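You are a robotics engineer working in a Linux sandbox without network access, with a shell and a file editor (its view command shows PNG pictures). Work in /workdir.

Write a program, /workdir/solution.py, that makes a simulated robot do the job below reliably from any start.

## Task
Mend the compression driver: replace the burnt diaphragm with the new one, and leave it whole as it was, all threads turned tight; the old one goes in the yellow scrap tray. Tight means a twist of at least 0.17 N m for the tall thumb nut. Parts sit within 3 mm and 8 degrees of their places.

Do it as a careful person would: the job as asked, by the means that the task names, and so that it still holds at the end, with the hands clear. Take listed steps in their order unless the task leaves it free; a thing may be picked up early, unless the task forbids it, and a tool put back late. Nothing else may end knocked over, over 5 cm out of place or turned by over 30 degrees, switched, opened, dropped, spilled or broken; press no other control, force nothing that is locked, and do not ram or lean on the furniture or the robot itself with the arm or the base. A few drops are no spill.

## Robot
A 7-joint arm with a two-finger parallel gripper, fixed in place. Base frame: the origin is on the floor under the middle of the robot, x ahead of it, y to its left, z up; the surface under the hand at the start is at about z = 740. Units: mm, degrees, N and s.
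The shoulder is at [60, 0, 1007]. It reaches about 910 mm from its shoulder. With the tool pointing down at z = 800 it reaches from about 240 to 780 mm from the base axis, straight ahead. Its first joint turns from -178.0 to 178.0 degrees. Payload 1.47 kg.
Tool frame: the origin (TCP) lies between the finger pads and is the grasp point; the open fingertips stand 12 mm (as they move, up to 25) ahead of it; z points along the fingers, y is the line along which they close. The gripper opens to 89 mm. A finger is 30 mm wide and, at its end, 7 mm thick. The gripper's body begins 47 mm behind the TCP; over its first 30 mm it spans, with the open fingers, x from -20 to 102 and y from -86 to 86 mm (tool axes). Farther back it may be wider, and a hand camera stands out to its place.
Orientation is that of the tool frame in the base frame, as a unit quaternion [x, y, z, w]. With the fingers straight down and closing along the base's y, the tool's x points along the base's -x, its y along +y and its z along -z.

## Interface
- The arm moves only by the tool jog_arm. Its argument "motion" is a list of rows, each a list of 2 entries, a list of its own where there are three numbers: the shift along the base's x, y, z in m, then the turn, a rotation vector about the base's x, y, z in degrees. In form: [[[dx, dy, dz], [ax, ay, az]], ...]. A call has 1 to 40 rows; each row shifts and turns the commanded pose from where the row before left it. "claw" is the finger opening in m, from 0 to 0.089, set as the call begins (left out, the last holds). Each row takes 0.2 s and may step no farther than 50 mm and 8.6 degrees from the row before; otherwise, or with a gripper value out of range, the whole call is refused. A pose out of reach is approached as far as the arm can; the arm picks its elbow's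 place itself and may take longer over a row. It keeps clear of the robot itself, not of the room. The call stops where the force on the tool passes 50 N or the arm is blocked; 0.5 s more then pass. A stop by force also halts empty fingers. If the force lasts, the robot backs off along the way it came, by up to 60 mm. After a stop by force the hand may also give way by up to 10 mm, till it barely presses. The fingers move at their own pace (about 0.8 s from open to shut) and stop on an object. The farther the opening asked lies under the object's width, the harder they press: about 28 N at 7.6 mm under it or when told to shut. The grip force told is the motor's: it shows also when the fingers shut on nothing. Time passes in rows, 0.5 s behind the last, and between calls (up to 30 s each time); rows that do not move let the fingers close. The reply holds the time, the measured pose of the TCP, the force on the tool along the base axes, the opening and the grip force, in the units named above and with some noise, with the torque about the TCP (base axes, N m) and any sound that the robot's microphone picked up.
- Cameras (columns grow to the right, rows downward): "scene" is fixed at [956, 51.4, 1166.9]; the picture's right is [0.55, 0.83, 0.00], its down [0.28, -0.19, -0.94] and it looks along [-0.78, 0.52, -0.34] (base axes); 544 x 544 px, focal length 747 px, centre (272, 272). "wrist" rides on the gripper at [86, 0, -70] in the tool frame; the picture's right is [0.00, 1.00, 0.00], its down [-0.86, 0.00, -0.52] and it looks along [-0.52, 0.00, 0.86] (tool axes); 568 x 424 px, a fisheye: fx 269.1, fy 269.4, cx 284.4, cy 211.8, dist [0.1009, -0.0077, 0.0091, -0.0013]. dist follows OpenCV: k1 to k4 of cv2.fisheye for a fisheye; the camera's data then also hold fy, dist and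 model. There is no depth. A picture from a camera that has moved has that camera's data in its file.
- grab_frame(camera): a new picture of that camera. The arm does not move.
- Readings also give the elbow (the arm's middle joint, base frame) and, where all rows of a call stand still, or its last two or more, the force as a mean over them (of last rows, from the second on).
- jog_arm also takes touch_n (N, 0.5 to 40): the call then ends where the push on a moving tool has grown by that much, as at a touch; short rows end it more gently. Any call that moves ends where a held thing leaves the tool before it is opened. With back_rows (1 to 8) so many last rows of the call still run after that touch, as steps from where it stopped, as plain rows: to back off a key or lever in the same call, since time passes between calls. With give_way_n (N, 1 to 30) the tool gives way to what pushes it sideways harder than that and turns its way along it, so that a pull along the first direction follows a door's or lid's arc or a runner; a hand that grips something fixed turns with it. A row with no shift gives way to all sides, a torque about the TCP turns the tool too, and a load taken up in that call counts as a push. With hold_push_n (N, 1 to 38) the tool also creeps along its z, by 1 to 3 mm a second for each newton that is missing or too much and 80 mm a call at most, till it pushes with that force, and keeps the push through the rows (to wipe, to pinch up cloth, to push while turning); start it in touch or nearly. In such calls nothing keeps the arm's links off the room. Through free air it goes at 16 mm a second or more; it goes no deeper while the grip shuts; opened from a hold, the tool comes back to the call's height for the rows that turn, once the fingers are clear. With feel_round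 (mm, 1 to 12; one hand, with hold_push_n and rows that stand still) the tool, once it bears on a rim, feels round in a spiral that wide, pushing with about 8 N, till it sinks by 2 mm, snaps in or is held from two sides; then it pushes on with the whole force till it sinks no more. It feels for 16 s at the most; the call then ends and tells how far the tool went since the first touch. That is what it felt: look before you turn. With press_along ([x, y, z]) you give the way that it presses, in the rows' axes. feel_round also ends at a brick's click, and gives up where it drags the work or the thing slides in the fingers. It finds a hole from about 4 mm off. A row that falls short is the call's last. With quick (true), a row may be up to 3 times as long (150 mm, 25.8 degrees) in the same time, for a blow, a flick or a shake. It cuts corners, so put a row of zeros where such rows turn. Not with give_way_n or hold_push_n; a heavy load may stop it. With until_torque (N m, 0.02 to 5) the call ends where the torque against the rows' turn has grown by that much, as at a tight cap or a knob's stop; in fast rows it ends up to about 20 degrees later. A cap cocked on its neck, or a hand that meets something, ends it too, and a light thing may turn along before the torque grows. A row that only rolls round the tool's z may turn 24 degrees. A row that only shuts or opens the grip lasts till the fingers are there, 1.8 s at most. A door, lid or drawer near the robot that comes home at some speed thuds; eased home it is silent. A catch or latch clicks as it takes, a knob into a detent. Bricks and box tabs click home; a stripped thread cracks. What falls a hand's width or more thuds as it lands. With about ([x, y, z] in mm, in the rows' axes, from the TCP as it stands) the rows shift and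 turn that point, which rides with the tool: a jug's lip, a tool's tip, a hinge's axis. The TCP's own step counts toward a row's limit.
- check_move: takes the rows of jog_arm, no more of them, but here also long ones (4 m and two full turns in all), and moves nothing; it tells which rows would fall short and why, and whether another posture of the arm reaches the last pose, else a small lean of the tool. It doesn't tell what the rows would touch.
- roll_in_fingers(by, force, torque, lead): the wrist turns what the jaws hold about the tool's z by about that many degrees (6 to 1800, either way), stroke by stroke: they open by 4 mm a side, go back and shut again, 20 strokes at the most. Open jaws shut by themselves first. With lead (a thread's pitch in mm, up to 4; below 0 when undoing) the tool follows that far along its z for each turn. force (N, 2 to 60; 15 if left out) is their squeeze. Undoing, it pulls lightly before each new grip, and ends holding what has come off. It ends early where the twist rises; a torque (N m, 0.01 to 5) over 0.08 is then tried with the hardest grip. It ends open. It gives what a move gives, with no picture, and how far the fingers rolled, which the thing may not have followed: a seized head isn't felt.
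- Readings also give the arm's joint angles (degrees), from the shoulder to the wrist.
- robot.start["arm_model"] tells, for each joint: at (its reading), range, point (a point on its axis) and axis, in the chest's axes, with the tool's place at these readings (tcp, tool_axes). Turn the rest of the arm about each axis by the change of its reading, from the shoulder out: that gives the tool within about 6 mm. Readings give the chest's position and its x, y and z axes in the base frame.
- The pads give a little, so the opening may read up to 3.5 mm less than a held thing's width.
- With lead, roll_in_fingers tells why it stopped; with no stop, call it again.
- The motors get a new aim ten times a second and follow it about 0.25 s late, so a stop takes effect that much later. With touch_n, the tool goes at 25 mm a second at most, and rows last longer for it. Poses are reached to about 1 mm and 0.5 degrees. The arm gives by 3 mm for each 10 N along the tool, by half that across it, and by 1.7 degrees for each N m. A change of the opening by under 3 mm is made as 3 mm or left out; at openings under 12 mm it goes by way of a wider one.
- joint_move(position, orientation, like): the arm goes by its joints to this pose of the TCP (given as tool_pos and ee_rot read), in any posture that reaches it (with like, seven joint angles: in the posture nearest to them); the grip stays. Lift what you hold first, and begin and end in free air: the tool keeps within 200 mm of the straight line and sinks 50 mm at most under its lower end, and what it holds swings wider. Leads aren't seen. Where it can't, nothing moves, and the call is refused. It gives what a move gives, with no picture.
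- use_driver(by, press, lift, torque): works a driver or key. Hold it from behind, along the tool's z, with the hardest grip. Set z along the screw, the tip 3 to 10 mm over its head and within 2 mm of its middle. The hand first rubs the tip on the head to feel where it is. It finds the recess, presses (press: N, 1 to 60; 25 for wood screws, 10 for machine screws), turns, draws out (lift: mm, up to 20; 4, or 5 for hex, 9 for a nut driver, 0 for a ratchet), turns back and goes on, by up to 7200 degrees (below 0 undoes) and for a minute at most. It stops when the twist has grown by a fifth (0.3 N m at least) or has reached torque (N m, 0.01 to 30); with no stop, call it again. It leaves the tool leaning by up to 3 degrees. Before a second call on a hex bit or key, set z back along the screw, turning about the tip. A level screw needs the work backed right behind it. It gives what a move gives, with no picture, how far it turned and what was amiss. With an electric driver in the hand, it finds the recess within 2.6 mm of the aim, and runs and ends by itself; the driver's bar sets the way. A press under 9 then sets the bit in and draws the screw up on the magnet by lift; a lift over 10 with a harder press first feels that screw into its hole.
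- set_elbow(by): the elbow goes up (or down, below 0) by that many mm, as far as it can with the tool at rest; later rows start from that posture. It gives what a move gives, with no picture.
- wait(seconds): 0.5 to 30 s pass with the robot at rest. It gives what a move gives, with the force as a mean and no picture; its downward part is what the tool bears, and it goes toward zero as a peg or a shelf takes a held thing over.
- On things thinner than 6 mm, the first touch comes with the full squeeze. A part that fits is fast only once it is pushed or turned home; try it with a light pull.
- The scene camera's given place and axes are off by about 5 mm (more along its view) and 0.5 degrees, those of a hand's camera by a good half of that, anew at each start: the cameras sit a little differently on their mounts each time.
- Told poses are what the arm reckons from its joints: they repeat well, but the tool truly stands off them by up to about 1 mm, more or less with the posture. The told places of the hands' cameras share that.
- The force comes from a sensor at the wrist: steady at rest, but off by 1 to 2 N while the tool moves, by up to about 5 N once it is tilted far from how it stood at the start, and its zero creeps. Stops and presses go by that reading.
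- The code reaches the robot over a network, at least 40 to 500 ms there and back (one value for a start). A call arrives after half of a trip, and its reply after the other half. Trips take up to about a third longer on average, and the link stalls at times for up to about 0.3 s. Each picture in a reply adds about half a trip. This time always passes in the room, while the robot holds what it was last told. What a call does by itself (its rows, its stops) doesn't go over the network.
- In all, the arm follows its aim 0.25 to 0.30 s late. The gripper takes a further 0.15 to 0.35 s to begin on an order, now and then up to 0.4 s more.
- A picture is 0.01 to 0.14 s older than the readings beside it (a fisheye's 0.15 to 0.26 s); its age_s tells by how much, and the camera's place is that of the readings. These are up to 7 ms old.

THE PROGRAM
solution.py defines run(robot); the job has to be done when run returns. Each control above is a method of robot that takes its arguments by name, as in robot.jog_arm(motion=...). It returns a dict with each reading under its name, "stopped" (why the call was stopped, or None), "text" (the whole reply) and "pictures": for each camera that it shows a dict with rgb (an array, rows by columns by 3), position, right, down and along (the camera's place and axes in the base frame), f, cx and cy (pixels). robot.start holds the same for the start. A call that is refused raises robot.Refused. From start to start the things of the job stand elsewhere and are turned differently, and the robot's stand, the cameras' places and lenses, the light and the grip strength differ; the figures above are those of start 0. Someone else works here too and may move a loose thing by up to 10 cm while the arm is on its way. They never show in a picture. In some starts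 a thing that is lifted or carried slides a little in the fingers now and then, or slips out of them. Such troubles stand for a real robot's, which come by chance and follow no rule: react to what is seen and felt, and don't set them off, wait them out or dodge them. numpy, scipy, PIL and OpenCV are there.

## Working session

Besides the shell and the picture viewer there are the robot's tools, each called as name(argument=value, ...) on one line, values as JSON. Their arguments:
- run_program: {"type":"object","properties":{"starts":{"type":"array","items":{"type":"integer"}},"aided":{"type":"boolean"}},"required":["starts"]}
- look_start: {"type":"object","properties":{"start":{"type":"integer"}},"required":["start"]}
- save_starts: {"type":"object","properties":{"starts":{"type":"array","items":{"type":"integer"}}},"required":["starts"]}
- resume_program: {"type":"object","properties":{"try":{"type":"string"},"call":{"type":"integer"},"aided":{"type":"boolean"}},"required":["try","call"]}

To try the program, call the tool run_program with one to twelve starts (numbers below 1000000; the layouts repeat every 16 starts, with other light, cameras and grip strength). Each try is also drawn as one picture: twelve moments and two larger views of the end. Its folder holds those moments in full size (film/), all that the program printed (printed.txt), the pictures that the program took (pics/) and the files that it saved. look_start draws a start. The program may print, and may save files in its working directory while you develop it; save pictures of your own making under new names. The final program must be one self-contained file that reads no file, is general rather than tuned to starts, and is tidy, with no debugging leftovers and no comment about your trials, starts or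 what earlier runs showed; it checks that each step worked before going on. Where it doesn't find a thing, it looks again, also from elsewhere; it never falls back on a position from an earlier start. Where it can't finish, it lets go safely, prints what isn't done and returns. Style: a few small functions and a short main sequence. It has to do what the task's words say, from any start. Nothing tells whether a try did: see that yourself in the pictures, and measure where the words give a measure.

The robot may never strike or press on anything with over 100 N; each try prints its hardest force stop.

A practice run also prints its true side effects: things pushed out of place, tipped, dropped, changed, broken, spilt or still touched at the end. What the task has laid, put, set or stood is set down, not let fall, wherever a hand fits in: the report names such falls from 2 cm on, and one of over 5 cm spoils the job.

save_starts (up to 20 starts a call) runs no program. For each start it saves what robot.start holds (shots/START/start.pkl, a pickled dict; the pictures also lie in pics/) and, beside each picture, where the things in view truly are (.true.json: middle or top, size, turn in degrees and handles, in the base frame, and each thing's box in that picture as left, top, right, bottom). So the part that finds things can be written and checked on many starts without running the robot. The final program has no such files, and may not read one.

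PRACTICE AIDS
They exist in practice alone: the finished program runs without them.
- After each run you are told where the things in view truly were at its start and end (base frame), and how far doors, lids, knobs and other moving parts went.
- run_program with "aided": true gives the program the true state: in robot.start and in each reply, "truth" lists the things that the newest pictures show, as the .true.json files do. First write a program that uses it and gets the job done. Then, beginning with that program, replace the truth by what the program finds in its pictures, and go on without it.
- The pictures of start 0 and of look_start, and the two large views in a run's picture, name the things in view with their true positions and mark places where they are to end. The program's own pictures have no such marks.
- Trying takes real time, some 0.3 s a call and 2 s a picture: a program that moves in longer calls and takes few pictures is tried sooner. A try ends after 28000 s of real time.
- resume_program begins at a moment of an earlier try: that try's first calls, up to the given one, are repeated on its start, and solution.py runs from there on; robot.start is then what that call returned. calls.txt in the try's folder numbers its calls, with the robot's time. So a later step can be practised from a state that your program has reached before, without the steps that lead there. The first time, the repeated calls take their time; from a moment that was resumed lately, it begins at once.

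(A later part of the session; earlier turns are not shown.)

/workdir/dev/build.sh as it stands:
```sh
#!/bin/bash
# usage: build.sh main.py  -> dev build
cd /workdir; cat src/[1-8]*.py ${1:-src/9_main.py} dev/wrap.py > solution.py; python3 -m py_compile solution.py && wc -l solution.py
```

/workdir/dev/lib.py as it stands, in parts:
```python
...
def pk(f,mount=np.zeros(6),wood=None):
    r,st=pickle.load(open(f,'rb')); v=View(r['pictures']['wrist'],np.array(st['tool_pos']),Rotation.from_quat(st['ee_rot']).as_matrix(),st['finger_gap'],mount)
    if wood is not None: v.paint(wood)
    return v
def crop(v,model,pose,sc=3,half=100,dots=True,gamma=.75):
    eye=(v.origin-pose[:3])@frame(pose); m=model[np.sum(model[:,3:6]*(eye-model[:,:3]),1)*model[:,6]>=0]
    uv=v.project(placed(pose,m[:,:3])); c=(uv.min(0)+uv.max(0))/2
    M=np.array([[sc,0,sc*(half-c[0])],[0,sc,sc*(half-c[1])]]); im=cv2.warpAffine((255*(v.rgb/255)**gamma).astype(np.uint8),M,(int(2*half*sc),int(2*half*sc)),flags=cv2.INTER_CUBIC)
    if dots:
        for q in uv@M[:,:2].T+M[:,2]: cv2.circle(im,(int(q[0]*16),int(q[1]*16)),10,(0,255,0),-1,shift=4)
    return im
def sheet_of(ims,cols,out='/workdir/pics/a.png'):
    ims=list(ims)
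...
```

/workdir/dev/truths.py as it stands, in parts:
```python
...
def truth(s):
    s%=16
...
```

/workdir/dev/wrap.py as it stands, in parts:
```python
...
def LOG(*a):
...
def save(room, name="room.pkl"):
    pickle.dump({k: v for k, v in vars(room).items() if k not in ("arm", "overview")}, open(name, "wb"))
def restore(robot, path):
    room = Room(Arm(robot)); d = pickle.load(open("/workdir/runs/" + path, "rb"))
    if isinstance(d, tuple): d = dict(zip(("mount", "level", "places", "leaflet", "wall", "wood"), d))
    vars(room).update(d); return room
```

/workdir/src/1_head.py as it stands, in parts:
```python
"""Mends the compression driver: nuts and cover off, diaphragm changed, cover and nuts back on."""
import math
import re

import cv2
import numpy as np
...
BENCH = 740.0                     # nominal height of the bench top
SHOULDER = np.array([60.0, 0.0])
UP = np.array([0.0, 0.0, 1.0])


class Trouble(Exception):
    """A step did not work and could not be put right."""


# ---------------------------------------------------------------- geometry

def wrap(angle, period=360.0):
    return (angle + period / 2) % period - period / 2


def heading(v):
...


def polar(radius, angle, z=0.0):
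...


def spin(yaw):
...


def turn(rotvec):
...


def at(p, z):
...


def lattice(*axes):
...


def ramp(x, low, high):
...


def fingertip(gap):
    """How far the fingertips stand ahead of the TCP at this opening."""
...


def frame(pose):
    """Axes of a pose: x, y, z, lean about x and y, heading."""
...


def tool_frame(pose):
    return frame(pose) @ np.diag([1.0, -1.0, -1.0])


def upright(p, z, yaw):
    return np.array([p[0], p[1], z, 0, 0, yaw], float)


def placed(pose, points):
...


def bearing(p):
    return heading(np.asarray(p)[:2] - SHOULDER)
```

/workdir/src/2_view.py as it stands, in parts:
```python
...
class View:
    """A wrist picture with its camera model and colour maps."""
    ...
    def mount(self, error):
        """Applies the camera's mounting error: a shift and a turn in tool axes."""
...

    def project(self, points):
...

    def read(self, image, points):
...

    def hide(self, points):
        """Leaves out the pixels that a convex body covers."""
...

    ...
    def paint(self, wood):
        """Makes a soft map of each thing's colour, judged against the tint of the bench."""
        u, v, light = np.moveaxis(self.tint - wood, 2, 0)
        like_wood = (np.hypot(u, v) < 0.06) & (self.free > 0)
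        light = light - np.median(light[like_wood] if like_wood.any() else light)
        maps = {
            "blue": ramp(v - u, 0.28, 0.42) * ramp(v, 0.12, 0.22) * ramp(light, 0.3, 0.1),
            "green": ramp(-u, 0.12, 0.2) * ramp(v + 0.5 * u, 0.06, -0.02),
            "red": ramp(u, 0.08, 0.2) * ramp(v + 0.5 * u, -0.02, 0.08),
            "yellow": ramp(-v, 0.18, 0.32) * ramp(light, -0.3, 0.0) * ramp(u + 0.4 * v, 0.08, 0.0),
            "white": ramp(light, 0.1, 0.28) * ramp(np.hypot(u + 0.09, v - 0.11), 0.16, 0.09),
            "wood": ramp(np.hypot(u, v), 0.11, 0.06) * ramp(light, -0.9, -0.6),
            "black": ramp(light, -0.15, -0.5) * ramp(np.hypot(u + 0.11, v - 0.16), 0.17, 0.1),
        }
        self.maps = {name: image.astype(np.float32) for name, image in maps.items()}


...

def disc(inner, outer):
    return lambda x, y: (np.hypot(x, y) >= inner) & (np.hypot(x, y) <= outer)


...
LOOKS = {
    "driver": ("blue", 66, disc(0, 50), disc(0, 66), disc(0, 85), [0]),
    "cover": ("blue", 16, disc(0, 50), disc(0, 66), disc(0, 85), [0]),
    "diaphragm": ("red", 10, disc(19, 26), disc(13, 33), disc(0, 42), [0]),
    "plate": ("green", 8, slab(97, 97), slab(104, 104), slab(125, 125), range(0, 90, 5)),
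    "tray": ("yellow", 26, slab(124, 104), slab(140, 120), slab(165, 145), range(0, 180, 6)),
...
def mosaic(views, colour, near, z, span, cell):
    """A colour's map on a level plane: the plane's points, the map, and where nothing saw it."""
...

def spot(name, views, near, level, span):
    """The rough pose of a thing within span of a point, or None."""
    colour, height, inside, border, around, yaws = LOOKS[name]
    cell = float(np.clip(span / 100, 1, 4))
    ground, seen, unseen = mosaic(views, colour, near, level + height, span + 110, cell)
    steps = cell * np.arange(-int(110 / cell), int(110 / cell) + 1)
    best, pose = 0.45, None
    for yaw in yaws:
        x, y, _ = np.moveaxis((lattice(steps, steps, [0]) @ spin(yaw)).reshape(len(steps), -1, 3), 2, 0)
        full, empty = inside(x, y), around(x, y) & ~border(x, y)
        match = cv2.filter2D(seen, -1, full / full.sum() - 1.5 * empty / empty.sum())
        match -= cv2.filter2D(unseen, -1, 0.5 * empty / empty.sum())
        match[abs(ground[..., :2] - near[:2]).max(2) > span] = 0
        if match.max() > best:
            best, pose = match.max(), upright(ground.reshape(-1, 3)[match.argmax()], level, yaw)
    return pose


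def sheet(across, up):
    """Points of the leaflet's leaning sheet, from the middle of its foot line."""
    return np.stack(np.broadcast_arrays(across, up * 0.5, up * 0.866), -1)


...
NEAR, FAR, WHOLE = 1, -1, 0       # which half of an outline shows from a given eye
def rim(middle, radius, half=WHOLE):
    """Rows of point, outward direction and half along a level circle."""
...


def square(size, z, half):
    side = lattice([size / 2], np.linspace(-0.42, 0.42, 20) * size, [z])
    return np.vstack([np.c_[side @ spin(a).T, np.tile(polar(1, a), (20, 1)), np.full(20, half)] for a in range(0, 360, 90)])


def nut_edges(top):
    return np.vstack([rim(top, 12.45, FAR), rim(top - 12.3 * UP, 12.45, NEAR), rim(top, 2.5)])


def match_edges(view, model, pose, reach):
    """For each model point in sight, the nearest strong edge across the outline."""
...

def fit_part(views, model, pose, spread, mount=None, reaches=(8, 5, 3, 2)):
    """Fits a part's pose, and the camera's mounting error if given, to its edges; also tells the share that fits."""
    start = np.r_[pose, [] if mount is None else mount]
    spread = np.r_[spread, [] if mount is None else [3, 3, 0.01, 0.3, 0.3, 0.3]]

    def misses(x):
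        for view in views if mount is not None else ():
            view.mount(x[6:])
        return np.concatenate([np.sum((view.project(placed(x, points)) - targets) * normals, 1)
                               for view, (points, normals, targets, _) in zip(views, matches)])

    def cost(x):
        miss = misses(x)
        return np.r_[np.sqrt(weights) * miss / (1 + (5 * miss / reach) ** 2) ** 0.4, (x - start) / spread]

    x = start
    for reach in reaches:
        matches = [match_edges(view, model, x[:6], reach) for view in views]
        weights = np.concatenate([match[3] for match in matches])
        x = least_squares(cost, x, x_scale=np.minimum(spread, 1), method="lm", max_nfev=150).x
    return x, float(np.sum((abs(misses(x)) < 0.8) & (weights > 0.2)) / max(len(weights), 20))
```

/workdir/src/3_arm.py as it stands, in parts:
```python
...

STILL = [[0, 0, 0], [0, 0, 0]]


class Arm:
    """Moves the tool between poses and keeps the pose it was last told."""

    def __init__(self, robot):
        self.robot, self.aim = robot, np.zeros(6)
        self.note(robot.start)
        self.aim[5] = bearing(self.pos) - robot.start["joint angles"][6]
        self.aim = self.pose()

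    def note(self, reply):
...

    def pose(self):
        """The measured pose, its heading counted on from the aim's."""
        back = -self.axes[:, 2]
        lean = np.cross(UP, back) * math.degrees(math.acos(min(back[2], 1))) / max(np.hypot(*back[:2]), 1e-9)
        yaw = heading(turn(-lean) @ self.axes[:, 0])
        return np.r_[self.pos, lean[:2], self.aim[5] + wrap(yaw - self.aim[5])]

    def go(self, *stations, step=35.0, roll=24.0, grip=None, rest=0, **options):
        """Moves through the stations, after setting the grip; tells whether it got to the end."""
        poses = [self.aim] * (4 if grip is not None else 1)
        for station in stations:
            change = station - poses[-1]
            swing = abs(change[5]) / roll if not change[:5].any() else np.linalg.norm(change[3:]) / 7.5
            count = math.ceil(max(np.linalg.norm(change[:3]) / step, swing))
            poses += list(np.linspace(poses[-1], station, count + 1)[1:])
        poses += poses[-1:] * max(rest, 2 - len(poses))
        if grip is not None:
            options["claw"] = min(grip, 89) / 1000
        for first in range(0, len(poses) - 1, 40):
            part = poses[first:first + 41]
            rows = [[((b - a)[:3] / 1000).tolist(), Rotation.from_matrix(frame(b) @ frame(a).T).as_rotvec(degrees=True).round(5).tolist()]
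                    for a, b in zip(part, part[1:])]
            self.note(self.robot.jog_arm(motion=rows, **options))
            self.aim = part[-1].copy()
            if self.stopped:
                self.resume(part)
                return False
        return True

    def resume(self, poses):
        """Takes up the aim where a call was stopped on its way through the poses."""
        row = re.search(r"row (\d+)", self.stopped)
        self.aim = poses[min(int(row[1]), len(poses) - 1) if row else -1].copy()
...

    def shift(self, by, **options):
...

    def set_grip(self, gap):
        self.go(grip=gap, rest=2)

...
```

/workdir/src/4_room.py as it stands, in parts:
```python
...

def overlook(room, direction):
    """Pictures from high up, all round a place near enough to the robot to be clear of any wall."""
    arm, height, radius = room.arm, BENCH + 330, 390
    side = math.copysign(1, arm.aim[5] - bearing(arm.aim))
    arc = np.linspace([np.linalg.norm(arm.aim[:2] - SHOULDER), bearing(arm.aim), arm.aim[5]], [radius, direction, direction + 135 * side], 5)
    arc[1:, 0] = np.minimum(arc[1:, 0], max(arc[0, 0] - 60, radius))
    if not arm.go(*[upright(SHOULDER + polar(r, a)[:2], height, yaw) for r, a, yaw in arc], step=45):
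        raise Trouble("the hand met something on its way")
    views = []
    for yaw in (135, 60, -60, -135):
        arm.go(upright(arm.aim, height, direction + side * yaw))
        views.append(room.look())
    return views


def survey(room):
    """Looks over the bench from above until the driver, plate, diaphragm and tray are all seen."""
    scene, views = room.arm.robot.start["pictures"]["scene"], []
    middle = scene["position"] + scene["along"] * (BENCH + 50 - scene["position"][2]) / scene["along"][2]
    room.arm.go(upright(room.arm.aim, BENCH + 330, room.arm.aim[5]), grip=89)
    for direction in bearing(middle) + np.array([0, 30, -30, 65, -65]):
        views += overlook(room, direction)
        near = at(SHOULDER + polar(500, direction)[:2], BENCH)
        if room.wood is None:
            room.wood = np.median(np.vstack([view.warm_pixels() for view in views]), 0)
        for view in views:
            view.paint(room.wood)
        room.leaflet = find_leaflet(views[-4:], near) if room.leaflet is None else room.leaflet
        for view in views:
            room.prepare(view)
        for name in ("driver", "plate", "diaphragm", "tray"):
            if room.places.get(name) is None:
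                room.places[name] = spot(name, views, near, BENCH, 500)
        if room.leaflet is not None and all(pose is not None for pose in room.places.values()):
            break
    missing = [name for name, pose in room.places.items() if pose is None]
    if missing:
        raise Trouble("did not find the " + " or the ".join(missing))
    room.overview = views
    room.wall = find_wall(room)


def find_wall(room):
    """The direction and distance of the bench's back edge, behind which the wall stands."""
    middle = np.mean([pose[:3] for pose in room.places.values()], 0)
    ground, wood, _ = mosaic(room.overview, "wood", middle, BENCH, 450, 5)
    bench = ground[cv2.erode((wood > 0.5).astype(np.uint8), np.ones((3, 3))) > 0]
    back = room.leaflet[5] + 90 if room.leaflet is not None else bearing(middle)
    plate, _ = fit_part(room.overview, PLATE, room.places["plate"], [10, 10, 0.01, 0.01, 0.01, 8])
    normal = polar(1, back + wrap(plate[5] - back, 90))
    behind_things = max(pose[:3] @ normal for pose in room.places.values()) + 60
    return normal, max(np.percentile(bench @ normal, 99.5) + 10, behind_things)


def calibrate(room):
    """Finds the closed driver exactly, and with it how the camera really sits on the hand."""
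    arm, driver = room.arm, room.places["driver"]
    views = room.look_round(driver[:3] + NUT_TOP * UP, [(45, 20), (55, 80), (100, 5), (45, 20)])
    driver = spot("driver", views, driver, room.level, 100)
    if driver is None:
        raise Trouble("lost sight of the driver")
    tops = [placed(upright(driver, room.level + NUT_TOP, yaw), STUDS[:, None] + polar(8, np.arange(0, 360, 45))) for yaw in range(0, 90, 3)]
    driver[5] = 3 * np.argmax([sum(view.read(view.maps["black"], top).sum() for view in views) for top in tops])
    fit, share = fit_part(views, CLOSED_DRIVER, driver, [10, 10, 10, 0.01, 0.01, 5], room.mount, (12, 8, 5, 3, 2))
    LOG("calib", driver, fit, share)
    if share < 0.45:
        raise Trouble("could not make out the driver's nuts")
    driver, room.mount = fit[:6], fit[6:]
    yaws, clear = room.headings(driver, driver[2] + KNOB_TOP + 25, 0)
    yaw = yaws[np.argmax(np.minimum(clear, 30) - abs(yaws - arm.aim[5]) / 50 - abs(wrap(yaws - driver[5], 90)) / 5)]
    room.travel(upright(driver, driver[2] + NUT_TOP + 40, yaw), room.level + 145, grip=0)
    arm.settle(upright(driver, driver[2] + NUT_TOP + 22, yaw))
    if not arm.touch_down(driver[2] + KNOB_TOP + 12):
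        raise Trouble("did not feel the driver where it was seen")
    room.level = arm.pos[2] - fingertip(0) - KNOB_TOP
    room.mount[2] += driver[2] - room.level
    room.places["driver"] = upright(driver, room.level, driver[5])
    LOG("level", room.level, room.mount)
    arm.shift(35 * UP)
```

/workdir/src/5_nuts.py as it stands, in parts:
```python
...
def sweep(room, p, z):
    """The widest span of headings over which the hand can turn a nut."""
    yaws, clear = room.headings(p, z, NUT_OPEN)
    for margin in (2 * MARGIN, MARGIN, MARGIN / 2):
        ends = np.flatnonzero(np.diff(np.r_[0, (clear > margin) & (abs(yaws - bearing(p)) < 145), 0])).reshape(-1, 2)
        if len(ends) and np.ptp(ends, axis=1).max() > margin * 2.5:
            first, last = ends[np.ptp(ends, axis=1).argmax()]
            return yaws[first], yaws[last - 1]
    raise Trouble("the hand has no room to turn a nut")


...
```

```bash
cd /workdir && python3 - <<'E'
p='src/1_head.py'; s=open(p).read()
s=s.replace("import math\nimport re\n","import math\nimport re\nfrom collections import namedtuple\n")
s=s.replace('''    """A step did not work and could not be put right."""
''','''    """A step did not work and could not be put right."""


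class Slipped(Exception):
    """The held part has left the fingers."""
''')
s=s.replace('''def bearing(p):''','''def pose_of(origin, axes, near):
    """The pose with these axes, its heading counted on from near."""
    up = axes[:, 2]
    lean = np.cross(UP, up) * math.degrees(math.acos(min(up[2], 1))) / max(np.hypot(*up[:2]), 1e-9)
    return np.r_[origin, lean[:2], near + wrap(heading(turn(-lean) @ axes[:, 0]) - near)]


def carried(pose, start, end):
    """Where a pose gets to when it rides along with another from start to end."""
    change = frame(end) @ frame(start).T
    return pose_of(end[:3] + change @ (pose[:3] - start[:3]), change @ frame(pose), pose[5] + end[5] - start[5])


def raised(pose, by):
    return pose + np.r_[by * UP, 0, 0, 0]


def apart(p, q):
    return np.linalg.norm(np.subtract(p[..., :2], q[..., :2]), axis=-1)


def tilt(pose):
    return math.hypot(pose[3], pose[4])


def bearing(p):''')
s=s.replace('''def tool_frame(pose):
    return frame(pose) @ np.diag([1.0, -1.0, -1.0])


''','')
s=s.replace("UP = np.array([0.0, 0.0, 1.0])\n","UP = np.array([0.0, 0.0, 1.0])\nORIGIN = np.zeros(6)\n")
open(p,'w').write(s)

p='src/2_view.py'; s=open(p).read()
s=s.replace('''            "black": ramp(''','''            "brown": ramp(light, -0.25, -0.55) * ramp(u + 0.5 * v, -0.01, 0.04),
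            "grey": ramp(np.hypot(u + 0.11, v - 0.08), 0.1, 0.06) * ramp(light, -0.9, -0.6),
            "black": ramp(''')
s=s.replace('''    "driver": ("blue", 66, disc(0, 50), disc(0, 66), disc(0, 85), [0]),
    "cover": ("blue", 16, disc(0, 50), disc(0, 66), disc(0, 85), [0]),
    "diaphragm": ("red", 10, disc(19, 26), disc(13, 33), disc(0, 42), [0]),
''','''    "driver": ("grey", 50, disc(32, 55), disc(0, 64), disc(0, 80), [0]),
    "cover": ("blue", 16, disc(0, 50), disc(0, 66), disc(0, 85), [0]),
    "new diaphragm": ("red", 10, disc(19, 26), disc(13, 33), disc(0, 42), [0]),
    "burnt diaphragm": ("brown", 10, disc(0, 26), disc(0, 33), disc(0, 42), [0]),
    "nut": ("black", 40, disc(4, 11), disc(0, 17), disc(0, 25), [0]),
    "stand": ("green", 10, disc(5, 19), disc(0, 24), disc(0, 30), [0]),
''')
a=s.index("def spot("); b=s.index("def sheet(")
s=s[:a]+'''def spot(name, views, near, levels, span, taken=()):
    """The rough pose of a thing that stands on one of these levels within span of a point, or None."""
    colour, height, inside, border, around, yaws = LOOKS[kind(name)]
    cell = float(np.clip(span / 100, 1, 4))
    steps = cell * np.arange(-int(110 / cell), int(110 / cell) + 1)
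    best, pose = 0.45, None
    for level in levels:
        ground, seen, unseen = mosaic(views, colour, near, level + height, span + 110, cell)
        allowed = np.all([abs(ground[..., :2] - near[:2]).max(2) <= span] + [apart(ground, p) > 15 for p in taken], 0)
        for yaw in yaws:
            x, y, _ = np.moveaxis((lattice(steps, steps, [0]) @ spin(yaw)).reshape(len(steps), -1, 3), 2, 0)
            full, empty = inside(x, y), around(x, y) & ~border(x, y)
            match = cv2.filter2D(seen, -1, full / full.sum() - 1.5 * empty / empty.sum())
            match = allowed * (match - cv2.filter2D(unseen, -1, 0.5 * empty / empty.sum()))
            if match.max() > best:
                best, pose = match.max(), upright(ground.reshape(-1, 3)[match.argmax()], level, yaw)
    return pose


'''+s[b:]
s=s.replace('''def disc(inner, outer):''','''def kind(name):
    return name.rstrip(" 1234")


def disc(inner, outer):''')
s=s.replace('''def square(size, z, half):
    side = lattice([size / 2], np.linspace(-0.42, 0.42, 20) * size, [z])
    return np.vstack([np.c_[side @ spin(a).T, np.tile(polar(1, a), (20, 1)), np.full(20, half)] for a in range(0, 360, 90)])


def nut_edges(top):
    return np.vstack([rim(top, 12.45, FAR), rim(top - 12.3 * UP, 12.45, NEAR), rim(top, 2.5)])
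''','''def square(middle, size, half=WHOLE):
    """The same along a level square."""
    count = int(np.clip(size / 2, 3, 20))
    side = lattice([size / 2], np.linspace(-0.35, 0.35, count) * size, [0])
    return np.vstack([np.c_[middle + side @ spin(a).T, np.tile(polar(1, a), (count, 1)), np.full(count, half)] for a in range(0, 360, 90)])
''')
a=s.index("def fit_part(")
s=s[:a]+'''def fit_part(views, model, start, spread, mount=None, reaches=(8, 5, 3, 2), facing=0.0):
    """Fits a part's pose to its edges, and the camera's mounting error if given; also tells the share that fits.

    The spread says how far the pose may lie from the start, in axes that face a given way.
    """
    spread = np.r_[spread, [] if mount is None else [3, 3, 0.01, 0.3, 0.3, 0.3]]
    axes = spin(facing)

    def unpack(x):
        x = x * spread
        pose = start + np.r_[axes @ x[:3], axes @ x[3:6]]
        return pose if mount is None else np.r_[pose, mount + x[6:]]

    def misses(fit):
        for view in views if mount is not None else ():
            view.mount(fit[6:])
        return np.concatenate([np.sum((view.project(placed(fit, points)) - targets) * normals, 1)
                               for view, (points, normals, targets, _) in zip(views, matches)])

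    def cost(x):
        miss = misses(unpack(x))
        return np.r_[np.sqrt(weights) * miss / (1 + (5 * miss / reach) ** 2) ** 0.4, x]

    x = np.zeros(len(spread))
    for reach in reaches:
        matches = [match_edges(view, model, unpack(x)[:6], reach) for view in views]
        weights = np.concatenate([match[3] for match in matches])
        x = least_squares(cost, x, x_scale=np.minimum(1 / spread, 1), max_nfev=20).x
    return unpack(x), float(np.sum((abs(misses(unpack(x))) < 0.8) & (weights > 0.2)) / max(len(weights), 20))


def best_turn(views, marks, pose, turns):
    """The pose, turned by the angle at which its marks lie on the strongest edges."""
    poses = [pose + [0, 0, 0, 0, 0, angle] for angle in turns]
    return max(poses, key=lambda pose: sum(match_edges(view, marks, pose, 1)[3].sum() for view in views))
'''
open(p,'w').write(s)

p='src/3_arm.py'; s=open(p).read()
s=s.replace('''STILL = [[0, 0, 0], [0, 0, 0]]


''','')
s=s.replace("self.robot, self.aim = robot, np.zeros(6)","self.robot, self.aim, self.width = robot, np.zeros(6), None")
s=s.replace('"""Moves the tool between poses and keeps the pose it was last told."""','"""Moves the tool between poses; keeps the pose it was last told and the width of what it holds."""')
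a=s.index("    def pose(self):"); b=s.index("    def go(")
s=s[:a]+'''    def pose(self):
        return pose_of(self.pos, self.axes * [1, -1, -1], self.aim[5])

'''+s[b:]
s=s.replace('''            if self.stopped:
                self.resume(part)
                return False
''','''            if self.stopped:
                self.resume(part)
            if self.width and (self.gap < self.width - 4 or "left the tool" in (self.stopped or "")):
                self.width = None
                raise Slipped
            if self.stopped:
                return False
''')
a=s.index("    def set_grip(")
s=s[:a]+'''    def grasp(self, width):
        """Shuts the fingers on a thing of this width; tells whether it is between them."""
        self.go(grip=width - 9, rest=2)
        self.width = self.gap if abs(self.gap - width) < 3.5 else None
        return self.width is not None

    def release(self, gap):
        self.width = None
        self.go(grip=gap, rest=2)

    def settle(self, target):
        """Brings the measured position close to the target's, in free air."""
        self.go(target, rest=2)
        for _ in range(2):
            if apart(target, self.pos) > 0.6:
                self.shift(0.7 * at(target[:3] - self.pos, 0), rest=2)

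    def touch_down(self, lowest, push=3.0):
        """Goes down slowly until the tool bears on something; tells whether it does."""
        return not self.shift((lowest - self.aim[2]) * UP, step=2.0, touch_n=push)

    def photograph(self, mount):
        self.go(rest=2)
        picture = self.robot.grab_frame(camera="wrist")["pictures"]["wrist"]
        return View(picture, self.pos, self.axes, self.gap, mount)
'''
open(p,'w').write(s)

p='src/4_room.py'; s=open(p).read()
a=s.index("def overlook(")
tail=s[a:]
head='''

# ---------------------------------------------------------------- the things

STUDS = polar(46.65, [45, 135, 225, 315])         # in the driver's frame
PINS = polar(38.9, [45, 135, 225, 315])           # in the parking plate's frame
PLATE_TOP, TRAY_FLOOR, DRIVER_TOP, FLANGE_TOP, KNOB_TOP, NUT_TOP = 8.2, 4.0, 50.0, 58.0, 87.4, 100.0
NUTS = ["nut 1", "nut 2", "nut 3", "nut 4"]

NUT_HEAD = np.vstack([rim(41.9 * UP, 12.5, FAR), rim(29.6 * UP, 12.5, NEAR), rim(41.8 * UP, 2.6)])
CLOSED_DRIVER = np.vstack([NUT_HEAD + np.r_[stud + FLANGE_TOP * UP, 0, 0, 0, 0] for stud in STUDS]
                          + [rim(57.6 * UP, 57.2, FAR), rim(73.1 * UP, 33)])
PLATE = np.vstack([square(PLATE_TOP * UP, 100, FAR), square(0 * UP, 100, NEAR)]
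                  + [rim(screw, 3.7) for screw in lattice([-43, 43], [-43, 43], [PLATE_TOP])]
                  + [rim(pin + 20.2 * UP, 1.15, FAR) for pin in PINS])
LOCATING_PINS = np.vstack([rim(polar(22.6, angle, 56), 1.3) for angle in (90, 270)])

# Edges that show at any turn, edges that tell the turn, the turn after which it looks the same;
# then its radius and height, and the TCP's height and the fingers' opening when it is held.
Part = namedtuple("Part", "outline marks period radius top grip width")
DIAPHRAGM = Part(np.vstack([rim(8.9 * UP, 27.85, FAR), rim(9.3 * UP, 27.5, NEAR), rim(0.7 * UP, 27.7, NEAR), rim(9.9 * UP, 18, NEAR)]),
                 np.vstack([rim(polar(22.87, angle, 8.9), 2.1) for angle in (90, 270)]
                           + [square(polar(22.8, angle, 10), 6.2) for angle in (0, 180)]), 180, 28, 10, 24.2, 55.3)
PARTS = {
    "new diaphragm": DIAPHRAGM,
    "burnt diaphragm": DIAPHRAGM,
    "cover": Part(np.vstack([rim(8.3 * UP, 56.8, FAR), rim(0 * UP, 56.8, NEAR), rim(22.9 * UP, 32.9), rim(36.3 * UP, 17.85)]),
                  np.vstack([rim(stud + 8.3 * UP, 3.8) for stud in STUDS]), 90, 57, 23, 48.6, 36.0),
    "nut": Part(np.vstack([NUT_HEAD, rim(41.2 * UP, 11.8, NEAR), rim(0 * UP, 5.8, NEAR)]), None, None, 12.5, 42, 55.0, 24.8),
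    "driver": Part(rim(DRIVER_TOP * UP, 58.4), np.vstack([rim(stud + 66.9 * UP, 1.5, FAR) for stud in STUDS]), 90, 60, 50, None, None),
}


def posts_at(points, radius, top):
    return [[p[0], p[1], top, radius] for p in points]


# each thing as upright cylinders: x, y, top, radius
POSTS = {
    "driver": [[0, 0, DRIVER_TOP, 60]] + posts_at(STUDS, 2.5, 67),
    "cover": [[0, 0, 8.3, 57], [0, 0, 23, 33], [0, 0, 37.4, 18]],
    "new diaphragm": [[0, 0, 10, 28], [0, 0, 16, 14]],
    "burnt diaphragm": [[0, 0, 10, 28], [0, 0, 16, 14]],
    "nut": [[0, 0, 42, 12.5]],
    "stand": [[0, 0, 11, 22]],
    "plate": posts_at(lattice(*[np.linspace(-42, 42, 8)] * 2), 9, PLATE_TOP) + posts_at(PINS, 2, 20.2),
    "tray": posts_at(np.vstack([lattice([-63, 63], np.linspace(-53, 53, 16)), lattice(np.linspace(-63, 63, 18), [-53, 53])]), 4, 29),
}


def hand_points(gap):
    """Points on the outside of the hand, with z up from the TCP."""
    inner = gap / 2
    boxes = [([-15, 15], [inner, inner + 7], [-fingertip(gap)]), ([-17, 17], [inner, inner + 14], [13 - fingertip(gap), 15]),
             ([-12, 12], [inner, inner + 22], [20]), ([-10, 10], [inner, 53 + 0.4 * gap], [45, 65]), ([-28, 28], [0, 52], [47]),
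             ([-38, 38], [0, 54], [110, 170]), ([-58, -40], [0, 16], [82, 127]), ([75, 108], [0, 16], [66, 100]), ([-45, 45], [0, 45], [230, 290])]
    half = np.vstack([lattice(np.linspace(*x, 5), np.linspace(*y, 3), z) for x, y, z in boxes])
    return np.vstack([half, half * [1, -1, 1]])


# ---------------------------------------------------------------- the room

MARGIN = 10.0                                     # kept between the hand and the leaflet or wall


class Room:
    """What is known of the bench, and moves that keep clear of all that stands on it."""

    def __init__(self, arm):
        self.arm, self.mount, self.level = arm, np.zeros(6), BENCH
        self.wood, self.leaflet, self.wall, self.overview = None, None, None, []
        self.places = {}                          # the pose of each thing that is not in the hand
        self.held, self.hold = None, None         # the part in the hand, and its pose there

    def load(self):
        return PARTS[kind(self.held)] if self.arm.width else None

    def look(self):
        view = self.arm.photograph(self.mount)
        if self.wood is not None:
            self.prepare(view)
        return view

    def prepare(self, view):
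        view.paint(self.wood)
        if self.leaflet is not None:
            view.hide(placed(self.leaflet, sheet(*lattice(np.linspace(-214, 214, 9), np.linspace(0, 310, 7)).T)))

    def posts(self, but=None):
        """The bench and the things on it as rows of x, y, top and radius."""
        shapes = [(pose, np.array(POSTS[kind(name)], float)) for name, pose in self.places.items() if name != but]
        return np.vstack([[0, 0, self.level, 2000]] + [np.c_[placed(pose, shape[:, :3]), shape[:, 3]] for pose, shape in shapes])

    def clearance(self, poses, gap, part=None):
        """How far the hand, with a part in it, stays from the leaflet and the wall at each pose."""
        points = hand_points(gap)
        if part is not None:
            points = np.vstack([points, polar(part.radius, np.arange(0, 360, 20), 8 - part.grip)])
        points = np.array([placed(pose, points) for pose in poses])
        least = np.full(len(poses), 500.0)
        if self.leaflet is not None:
            x, y, z = np.moveaxis((points - self.leaflet[:3]) @ frame(self.leaflet), 2, 0)
            outside = np.stack([abs(x) - 210, np.max([0.5 * z - 0.866 * y, z - 265, y - 193], 0)])
            least = (np.linalg.norm(np.maximum(outside, 0), axis=0) + np.minimum(outside.max(0), 0)).min(1)
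        if self.wall is not None:
            least = np.minimum(least, (self.wall[1] - points @ self.wall[0]).min(1))
        return least

    def space(self, poses, points, above, but=None):
        """How far, sideways, these points of the hand stay from all that reaches up to them."""
        posts, least = self.posts(but), []
        for pose in poses:
            spots = placed(pose, points)
            spots = spots[spots[:, 2] < posts[:, 2].max() + above, None]
            least.append(np.where(spots[..., 2] < posts[:, 2] + above, apart(spots, posts) - posts[:, 3], 99).min(initial=99))
        return np.array(least)

    def travel(self, goal, grip=None):
        """Goes up, over all that is in the way and down to the goal, round the leaflet if need be."""
        arm, part, posts = self.arm, self.load(), self.posts()
        gap, hang = max(arm.gap, grip or 0), 42 if part is None else part.grip + 17
        start, back = arm.aim, self.leaflet[5] - 90 if self.leaflet is not None else bearing(goal) + 180
        routes = [[start, goal]]
        for away in np.c_[polar(np.array([40, 80, 130, 180]), back), np.zeros((4, 3))]:
            routes += [[start, (start + goal) / 2 + away, goal], [start, start + away, goal + away, goal]]

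        def along(route):
            return np.vstack([np.linspace(a, b, 24) for a, b in zip(route, route[1:])])

        def lifted(route):
            height = posts[(apart(along(route)[:, None], posts) < posts[:, 3] + 90).any(0), 2].max() + hang
            return [np.r_[pose[:2], max(height, pose[2]), pose[3:]] for pose in route]

        def is_free(route):
            clear, reach = self.clearance(along(route), gap, part), apart(along(route), SHOULDER)
            return clear.min() >= min(25, clear[0] - 3, clear[-1] - 3) and reach.min() >= min(reach[0], reach[-1], 260) - 20

        over_all = [np.r_[pose[:2], self.level + 300 + hang, pose[3:]] for pose in (start, goal)]
        if not arm.go(*next(filter(is_free, map(lifted, routes)), over_all), goal, grip=grip):
            raise Trouble("the hand met something on its way")

    def look_round(self, p, *plan):
        """Pictures of a point, each from a height and a distance, at headings spread as widely as there is room."""
        arm, part, views = self.arm, self.load(), []
        gap = 70 if part is None else arm.gap
        points = hand_points(gap) if part is None else np.vstack([hand_points(gap), polar(part.radius, np.arange(0, 360, 20), -part.grip)])
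        for k, (rise, ahead) in enumerate(plan):
            for extra in (0, 25, 50, 100, 200, 300):
                poses = np.array([upright(p - polar(ahead, yaw), p[2] + rise + extra, yaw) for yaw in bearing(p) + np.arange(-150, 151, 10.0)])
                free = (self.clearance(poses, gap, part) > 1.5 * MARGIN) & (self.space(poses, points, 12) > 12)
                if free.sum() >= 2 * len(plan):
                    break
            else:
                raise Trouble("the hand has no room to look")
            poses = poses[free]
            if not views:
                flip = abs(poses[0, 5] - arm.aim[5]) > abs(poses[-1, 5] - arm.aim[5])
            share = np.linspace(0.15, 0.85, len(plan))[::-1 if flip else 1][k]
            choice = round(share * (len(poses) - 1)) if len(plan) > 1 else abs(poses[:, 5] - arm.aim[5]).argmin()
            self.travel(poses[choice], grip=gap if abs(arm.gap - gap) > 3 else None)
            views.append(self.look())
        return views

    def assemble(self, driver):
        """Notes where the parts of the closed driver are."""
        self.places.update({"driver": driver, "burnt diaphragm": raised(driver, DRIVER_TOP), "cover": raised(driver, DRIVER_TOP)})
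        self.places.update({nut: upright(stud, driver[2] + FLANGE_TOP, 0) for nut, stud in zip(NUTS, placed(driver, STUDS))})


'''
tail=tail.replace('''        for name in ("driver", "plate", "diaphragm", "tray"):
            if room.places.get(name) is None:
                room.places[name] = spot(name, views, near, BENCH, 500)
        if room.leaflet is not None and all(pose is not None for pose in room.places.values()):
            break
    missing = [name for name, pose in room.places.items() if pose is None]
    if missing:
        raise Trouble("did not find the " + " or the ".join(missing))
    room.overview = views
''','''        for name, level in wanted.items():
            if found.get(name) is None:
                found[name] = spot(name, views, near, [level], 500)
        missing = [name for name in wanted if found[name] is None]
        if room.leaflet is not None and not missing:
            break
    if missing:
        raise Trouble("did not find the " + " or the ".join(missing))
    room.places, room.overview = found, views
    room.assemble(upright(found["cover"], BENCH, 0))
    stand = spot("stand", views, found["plate"], [BENCH], 250)
    if stand is not None:
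        room.places["stand"] = stand
''')
tail=tail.replace('''    scene, views = room.arm.robot.start["pictures"]["scene"], []
''','''    scene, views, found = room.arm.robot.start["pictures"]["scene"], [], {}
    wanted = {"cover": BENCH + DRIVER_TOP, "plate": BENCH, "new diaphragm": BENCH, "tray": BENCH}
''')
a=tail.index("def calibrate(")
tail=tail[:a]+'''def calibrate(room):
    """Finds the closed driver exactly, and with it how the camera really sits on the hand."""
    arm, driver = room.arm, room.places["driver"]
    views = room.look_round(driver[:3] + NUT_TOP * UP, (45, 20), (55, 80), (100, 5), (45, 20))
    driver = spot("cover", views, driver, [room.level + DRIVER_TOP], 130)
    if driver is None:
        raise Trouble("lost sight of the driver")
    tops = [placed(upright(driver, room.level + NUT_TOP, yaw), STUDS[:, None] + polar(8, np.arange(0, 360, 45))) for yaw in range(0, 90, 3)]
    yaw = 3 * np.argmax([sum(view.read(view.maps["black"], top).sum() for view in views) for top in tops])
    fit, share = fit_part(views, CLOSED_DRIVER, upright(driver, room.level, yaw), [10, 10, 10, 0.01, 0.01, 5], room.mount, (12, 8, 5, 3, 2))
    LOG("calib", driver, fit, share)
    if share < 0.45:
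        raise Trouble("could not make out the driver's nuts")
    driver, room.mount = fit[:6], fit[6:]
    poses = np.array([upright(driver, driver[2] + KNOB_TOP + 25, yaw) for yaw in driver[5] + np.arange(-360, 361, 90) if abs(yaw - bearing(driver)) < 150])
    knob = poses[np.argmax(np.minimum(room.clearance(poses, 0), 30) - abs(poses[:, 5] - arm.aim[5]) / 50)]
    room.travel(raised(knob, 10), grip=0)
    if not arm.touch_down(knob[2] - 13):
        raise Trouble("did not feel the driver where it was seen")
    room.level = arm.pos[2] - fingertip(0) - KNOB_TOP
    room.mount[2] += driver[2] - room.level
    room.assemble(upright(driver, room.level, driver[5]))
    LOG("level", room.level, room.mount)
    arm.shift(35 * UP)


def find_plate(room):
    """Finds the plate with the four pins on which the nuts wait."""
    for rise in (60, 90, 50):
        plate = room.places["plate"]
        views = room.look_round(plate[:3] + PLATE_TOP * UP, (rise, 30), (rise + 10, 50), (rise, 30))
        rough = spot("plate", views, plate, [room.level], 30)
        plate, share = fit_part(views, PLATE, plate if rough is None else rough, [5, 5, 0.3, 0.01, 0.01, 5])
        LOG("plate", plate, share)
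        if share > 0.4:
            room.places["plate"] = plate
            room.wall = find_wall(room)
            return
    raise Trouble("could not make out the plate for the nuts")
'''
tail=tail.replace('''    plate, _ = fit_part(room.overview, PLATE, room.places["plate"], [10, 10, 0.01, 0.01, 0.01, 8])
    normal = polar(1, back + wrap(plate[5] - back, 90))
''','''    normal = polar(1, back + wrap(room.places["plate"][5] - back, 90))
''')
tail=tail.replace('''    room.wall = find_wall(room)


def find_wall''','''    room.places["plate"], _ = fit_part(views, PLATE, found["plate"], [10, 10, 0.01, 0.01, 0.01, 8])
    room.wall = find_wall(room)


def find_wall''')
open(p,'w').write(head+tail)
E
git init -q 2>/dev/null; mv src/5_nuts.py src/6_nuts.py
cat > src/5_parts.py <<'E'


# ---------------------------------------------------------------- loose parts

def recognise(views, part, guess):
    """A part's exact pose from a close guess, and the share of its edges that fit."""
    spread = [4, 4, 3, 6, 6, 0.01] if len(views) > 1 else [4, 4, 0.01, 0.01, 0.01, 0.01]
    pose, share = fit_part(views, part.outline, guess, spread, reaches=(12, 8, 5, 3, 2))
    if part.marks is None:
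        return pose, share
    pose = best_turn(views, part.marks, pose, np.arange(-part.period / 2, part.period / 2, 2))
    return fit_part(views, np.vstack([part.outline, part.marks]), pose, spread[:5] + [3], reaches=(3, 2, 2))


def locate(room, name, plan=((50, 30), (60, 55), (50, 30))):
    """Finds a part exactly: where it was last known, else round about, else from high up."""
    part, guess = PARTS[kind(name)], room.places[name]
    levels = [room.level] if name == "driver" else [room.level, room.level + DRIVER_TOP]
    taken = [pose for other, pose in room.places.items() if other != name and kind(other) == kind(name)]
    for attempt in range(6):
        views = room.look_round(guess[:3] + part.top * UP, *[(rise + 8 * attempt, ahead) for rise, ahead in plan])
        rough = spot(name, views, guess, levels, 150, taken)
        starts = [guess] + ([np.r_[rough[:5], guess[5]]] if rough is not None and apart(rough, guess) < 30 else [])
        pose, share = max((recognise(views, part, start) for start in starts), key=lambda fit: fit[1])
        LOG("locate", name, "guess", guess, "rough", rough, "fit", pose, share)
        if share > 0.5:
            room.places[name] = pose
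            return pose
        if rough is None and attempt > 0:
            rough = spot(name, overlook(room, bearing(guess)), guess, levels, 400, taken)
        if rough is not None:
            room.places[name] = guess = np.r_[rough[:5], guess[5]]
    raise Trouble("did not find the " + name)


def grips(room, name, pose):
    """All tool poses that could hold a part at a pose, and how much room each leaves, up to 1."""
    part = PARTS[kind(name)]
    tools = np.array([np.r_[placed(pose, part.grip * UP), pose[3:5], yaw] for yaw in bearing(pose) + np.arange(-150, 151, 5.0)])
    space = room.space(tools, np.vstack([hand_points(part.width), hand_points(part.width + 12)]), 0.3, but=name)
    free = np.minimum(np.minimum(room.clearance(tools, part.width + 12) / (2.5 * MARGIN), space / 8), 1)
    return tools, free - abs(tools[:, 5] - bearing(pose)) / 3000


def plan_move(room, name, goal, period):
    """The grip on a part, and its turn at the goal, that leave the hand most room at both ends."""
    pose = room.places[name]
    (takes, free), (puts, free_there) = grips(room, name, pose), grips(room, name, goal)
    turns = puts[:, 5] - takes[:, 5, None]
    misfit = wrap(pose[5] + turns - goal[5], period)
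    score = np.minimum(free[:, None], free_there) + 0.2 * (free[:, None] + free_there) - abs(turns) / 3000 - 9 * (abs(misfit) > 2.6)
    take, put = np.unravel_index(np.argmax(score - abs(takes[:, 5, None] - room.arm.aim[5]) / 3000), score.shape)
    LOG("plan", name, takes[take], puts[put], free[take], free_there[put])
    return takes[take], np.r_[goal[:5], pose[5] + turns[take, put] - misfit[take, put]]


def take(room, name, tool):
    """Grips a part with the tool at this pose; tells whether it is held."""
    arm, part = room.arm, PARTS[kind(name)]
    above = np.r_[placed(tool, 24 * UP), tool[3:]]
    room.travel(above, grip=part.width + 12)
    arm.settle(above)
    if arm.go(tool + arm.aim - above, step=3, touch_n=4) and arm.grasp(part.width):
        room.held, room.hold = name, carried(room.places.pop(name), arm.pose(), ORIGIN)
        return True
    arm.release(part.width + 12)
    arm.go(above)
    return False


def check_hold(room):
    """Sees how the held part lies in the fingers, where it may have slid."""
    part, view, tool = room.load(), room.look(), room.arm.pose()
    model = part.outline if part.marks is None else np.vstack([part.outline, part.marks])
    guess = carried(room.hold, ORIGIN, tool)
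    pose, share = fit_part([view], model, guess, [3, 0.5, 3, 1, 5, 3], facing=tool[5])
    LOG("hold", room.held, room.hold, "->", carried(pose, tool, ORIGIN), share)
    if share > 0.4:
        room.hold = carried(pose, tool, ORIGIN)


def lower(room, goal, pins):
    """Sets the held part down at a pose, over pins of this height; tells whether it got all the way."""
    arm = room.arm
    room.travel(raised(carried(ORIGIN, room.hold, goal), pins + 12))
    for _ in range(3):
        check_hold(room)
        tool = carried(ORIGIN, room.hold, goal)
        arm.settle(raised(tool, pins + 4))
        arm.touch_down(tool[2] - 5)
        if pins and arm.pos[2] > tool[2] + 3:
            arm.go(rest=4, hold_push_n=6, feel_round=4)
            arm.aim = arm.pose()
        LOG("lower", room.held, arm.pos - tool[:3])
        if arm.pos[2] < tool[2] + 3:
            return True
        arm.go(raised(arm.aim, tool[2] + pins + 12 - arm.aim[2]), step=5)
    return False


def let_go(room):
    """Opens the fingers and lifts them clear of the part."""
    arm, part = room.arm, room.load()
    room.places[room.held] = carried(room.hold, ORIGIN, arm.pose())
    arm.release(part.width + 11)
    arm.go(np.r_[placed(arm.aim, 26 * UP), arm.aim[3:]], step=10)
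E
cat > dev/e11.py <<'E'

def run(robot):
    room=restore(robot,"013_start10/room.pkl"); arm=room.arm; L=room.level; P=room.places
    P["new diaphragm"]=P.pop("diaphragm"); drv=P["driver"]; P["cover"]=upright([300,420],L,-11); P["burnt diaphragm"]=upright([502,422],L+4,0)
    for n,p in zip(NUTS,placed(P["plate"],PINS)): P[n]=upright(p,L+PLATE_TOP,0)
    room.overview=[]
    drv=locate(room,"driver")
    V=room.look_round(drv[:3]+50*UP,(50,30),(50,40))
    drv=best_turn(V,LOCATING_PINS,drv,[0,90]); LOG("pins",drv)
    drv=upright(drv,L,drv[5]); P["driver"]=drv
    for name,goal,period,pins in (("new diaphragm",raised(drv,50),180,6),("cover",upright(drv,L+50,drv[5]-90),360,17)):
        locate(room,name)
        tool,goal=plan_move(room,name,goal,period)
        LOG(take(room,name,tool)); arm.shift(15*UP,step=3); check_hold(room)
        LOG(lower(room,goal,pins)); let_go(room); locate(room,name)
    stud=upright(placed(drv,STUDS)[2],L+FLANGE_TOP+5,0)
    locate(room,"nut 1",((45,30),(45,45)))
    tool,goal=plan_move(room,"nut 1",stud,5)
    take(room,"nut 1",tool); arm.shift(15*UP,step=3); check_hold(room)
    low,high=sweep(room,stud,L+113)
    room.travel(upright(stud,L+135,high)); check_hold(room)
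    save(room)
E
sed -i 's/    yaws, clear = room.headings(p, z, NUT_OPEN)/    yaws = bearing(p) + np.arange(-144, 145, 4.0)\n    clear = room.clearance([upright(p, z, yaw) for yaw in yaws], NUT_OPEN)/' src/6_nuts.py
sed -i 's/if k not in ("arm", "overview")}/if k not in ("arm",)} | {"overview": [(v.picture, v.tool_pos, v.tool_axes, 89) for v in room.overview]}/; s/    vars(room).update(d); return room/    vars(room).update(d); room.overview = [View(*a, room.mount) for a in room.overview]\n    for v in room.overview: room.prepare(v)\n    if room.arm.reply["finger_force"] > 10 and room.arm.gap > 5: room.arm.width = room.arm.gap\n    return room/' dev/wrap.py
dev/build.sh dev/e11.py
cat > dev/t10.py <<'E'
exec(open('/workdir/dev/lib.py').read())
R=pickle.load(open('/workdir/runs/013_start10/room.pkl','rb')); m=R['mount']; L=R['level']; drv=R['places']['driver']
P=lambda *ns: [pk('/workdir/runs/013_start10/v%03d.pkl'%n,m,R['wood']) for n in ns]
for name,V,g,lv in (("burnt diaphragm",P(16,19,25),upright([374,571],L+50,0),50),("new diaphragm",P(64,67,70),upright([243,315],L,0),0),("cover",P(7,10,13),upright([303,424],L,0),0),("driver",P(49,52,55),upright([378,571],L,0),0)):
    t=time.time(); r=spot(name,V,g,[L,L+50],150); t1=time.time(); f=recognise(V,PARTS[name],g); print(name,r,f,round(t1-t,2),round(time.time()-t1,2))
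print(best_turn(P(49,52),LOCATING_PINS,drv,[0,90]))
for s in (35,36):
    dd=f'/workdir/runs/010_start{s}'; mount,level,places,leaf,wall,wood=pickle.load(open(dd+'/room.pkl','rb')); t=truth(s)['ring']
    V=[pk(f,mount,wood) for f in sorted(glob.glob(dd+'/v*.pkl'))[-3:]]; r=spot("new diaphragm",V,places['diaphragm'],[level,level+50],150); print(t,r,recognise(V,DIAPHRAGM,r))
ims=[crop(v,np.vstack([DIAPHRAGM.outline,DIAPHRAGM.marks]),recognise(V,DIAPHRAGM,r)[0],sc=3,half=70) for v in V]
sheet_of(ims,3)
E
python3 dev/t10.py
```

```text
927 solution.py
burnt diaphragm [376.5 569.  790.6   0.    0.    0. ] (array([376.12, 568.71, 790.94,   0.29,  -0.54, -11.5 ]), 0.7667844522968198) 0.37 1.11
new diaphragm [238.  316.  740.6   0.    0.    0. ] (array([239.24, 317.15, 741.21,  -0.14,  -0.25,  37.78]), 0.7948164146868251) 0.24 0.99
cover [299.5 419.  740.6   0.    0.    0. ] (array([299.82, 419.89, 740.58,  -0.08,   0.05, -11.39]), 0.73068669527897) 0.32 0.78
driver [379.  570.5 740.6   0.    0.    0. ] (array([375.97, 568.52, 740.86,  -0.01,   0.25, -10.99]), 0.7889908256880734) 0.33 0.77
[376.1  568.8  740.6    0.     0.   168.52]
[381.0, 13.0, 754.0, -179.0, 12] [380.98  13.94 740.8    0.     0.     0.  ] (array([380.8 ,  14.93, 747.02,  11.35,   0.6 ,   0.55]), 0.7320819112627986)
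[-13.0, 496.0, 754.0, 107.0, 14] [-12.01 496.77 739.8    0.     0.     0.  ] (array([-11.21, 496.67, 747.29,   9.43,  -8.43, -73.6 ]), 0.7305785123966942)
```

View /workdir/pics/a.png

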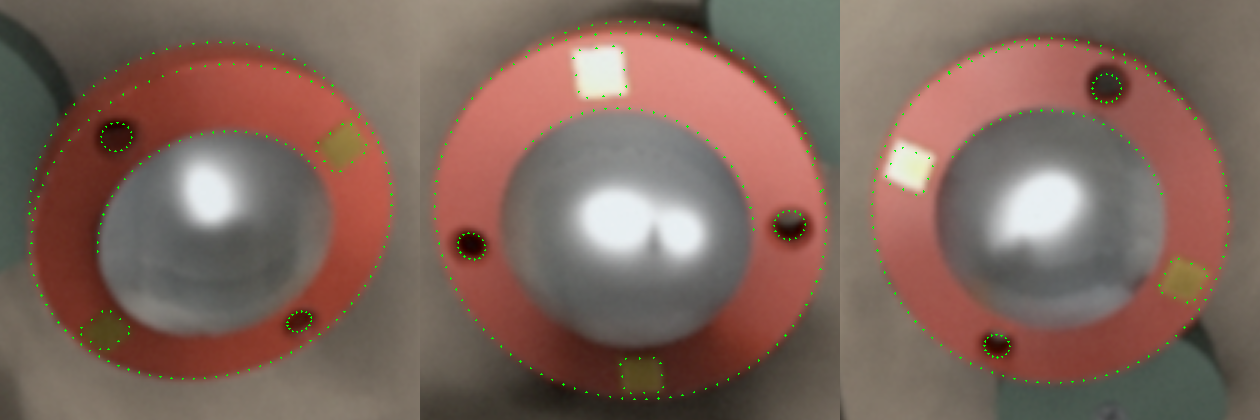

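resume_program(try="013_start10", call=336, aided=true)

```text
start 10: the program ran to its end; ended at 904 s after 113 calls; force stops 0; side effects: hf nut4 is still touched; picture: runs/014_start10/film.png
truly, at the start (base frame, mm): compression driver middle [376.0, 569.0, 773.0], turned -11.0 degrees; new diaphragm middle [174.0, 297.0, 748.0], turned -142.0 degrees; driver cover middle [376.0, 569.0, 809.0], turned -11.0 degrees; tall thumb nut middle [337.0, 544.0, 819.0], turned -11.0 degrees; tall thumb nut middle [402.0, 531.0, 819.0], turned -11.0 degrees; tall thumb nut middle [415.0, 595.0, 819.0], turned -11.0 degrees; tall thumb nut middle [350.0, 608.0, 819.0], turned -11.0 degrees; yellow scrap tray top [505.0, 422.0, 744.0], turned 0.0 degrees; scrap tray middle [505.0, 422.0, 754.0], turned 0.0 degrees
truly, at the end (base frame, mm): compression driver middle [376.0, 569.0, 773.0], turned -11.0 degrees; driver cover middle [377.0, 569.0, 809.0], turned 78.0 degrees; tall thumb nut middle [-52.0, 409.0, 769.0], turned 133.0 degrees; tall thumb nut middle [-51.0, 354.0, 769.0], turned 128.0 degrees; tall thumb nut middle [3.0, 354.0, 769.0], turned 5.0 degrees; tall thumb nut middle [414.0, 594.0, 841.0], turned 51.0 degrees; burnt diaphragm middle [502.0, 422.0, 752.0], turned -11.0 degrees; yellow scrap tray top [505.0, 422.0, 744.0], turned 0.0 degrees; scrap tray middle [505.0, 422.0, 754.0], turned 0.0 degrees; leaflet middle [-20.0, 582.0, 873.0], turned 4.0 degrees
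```

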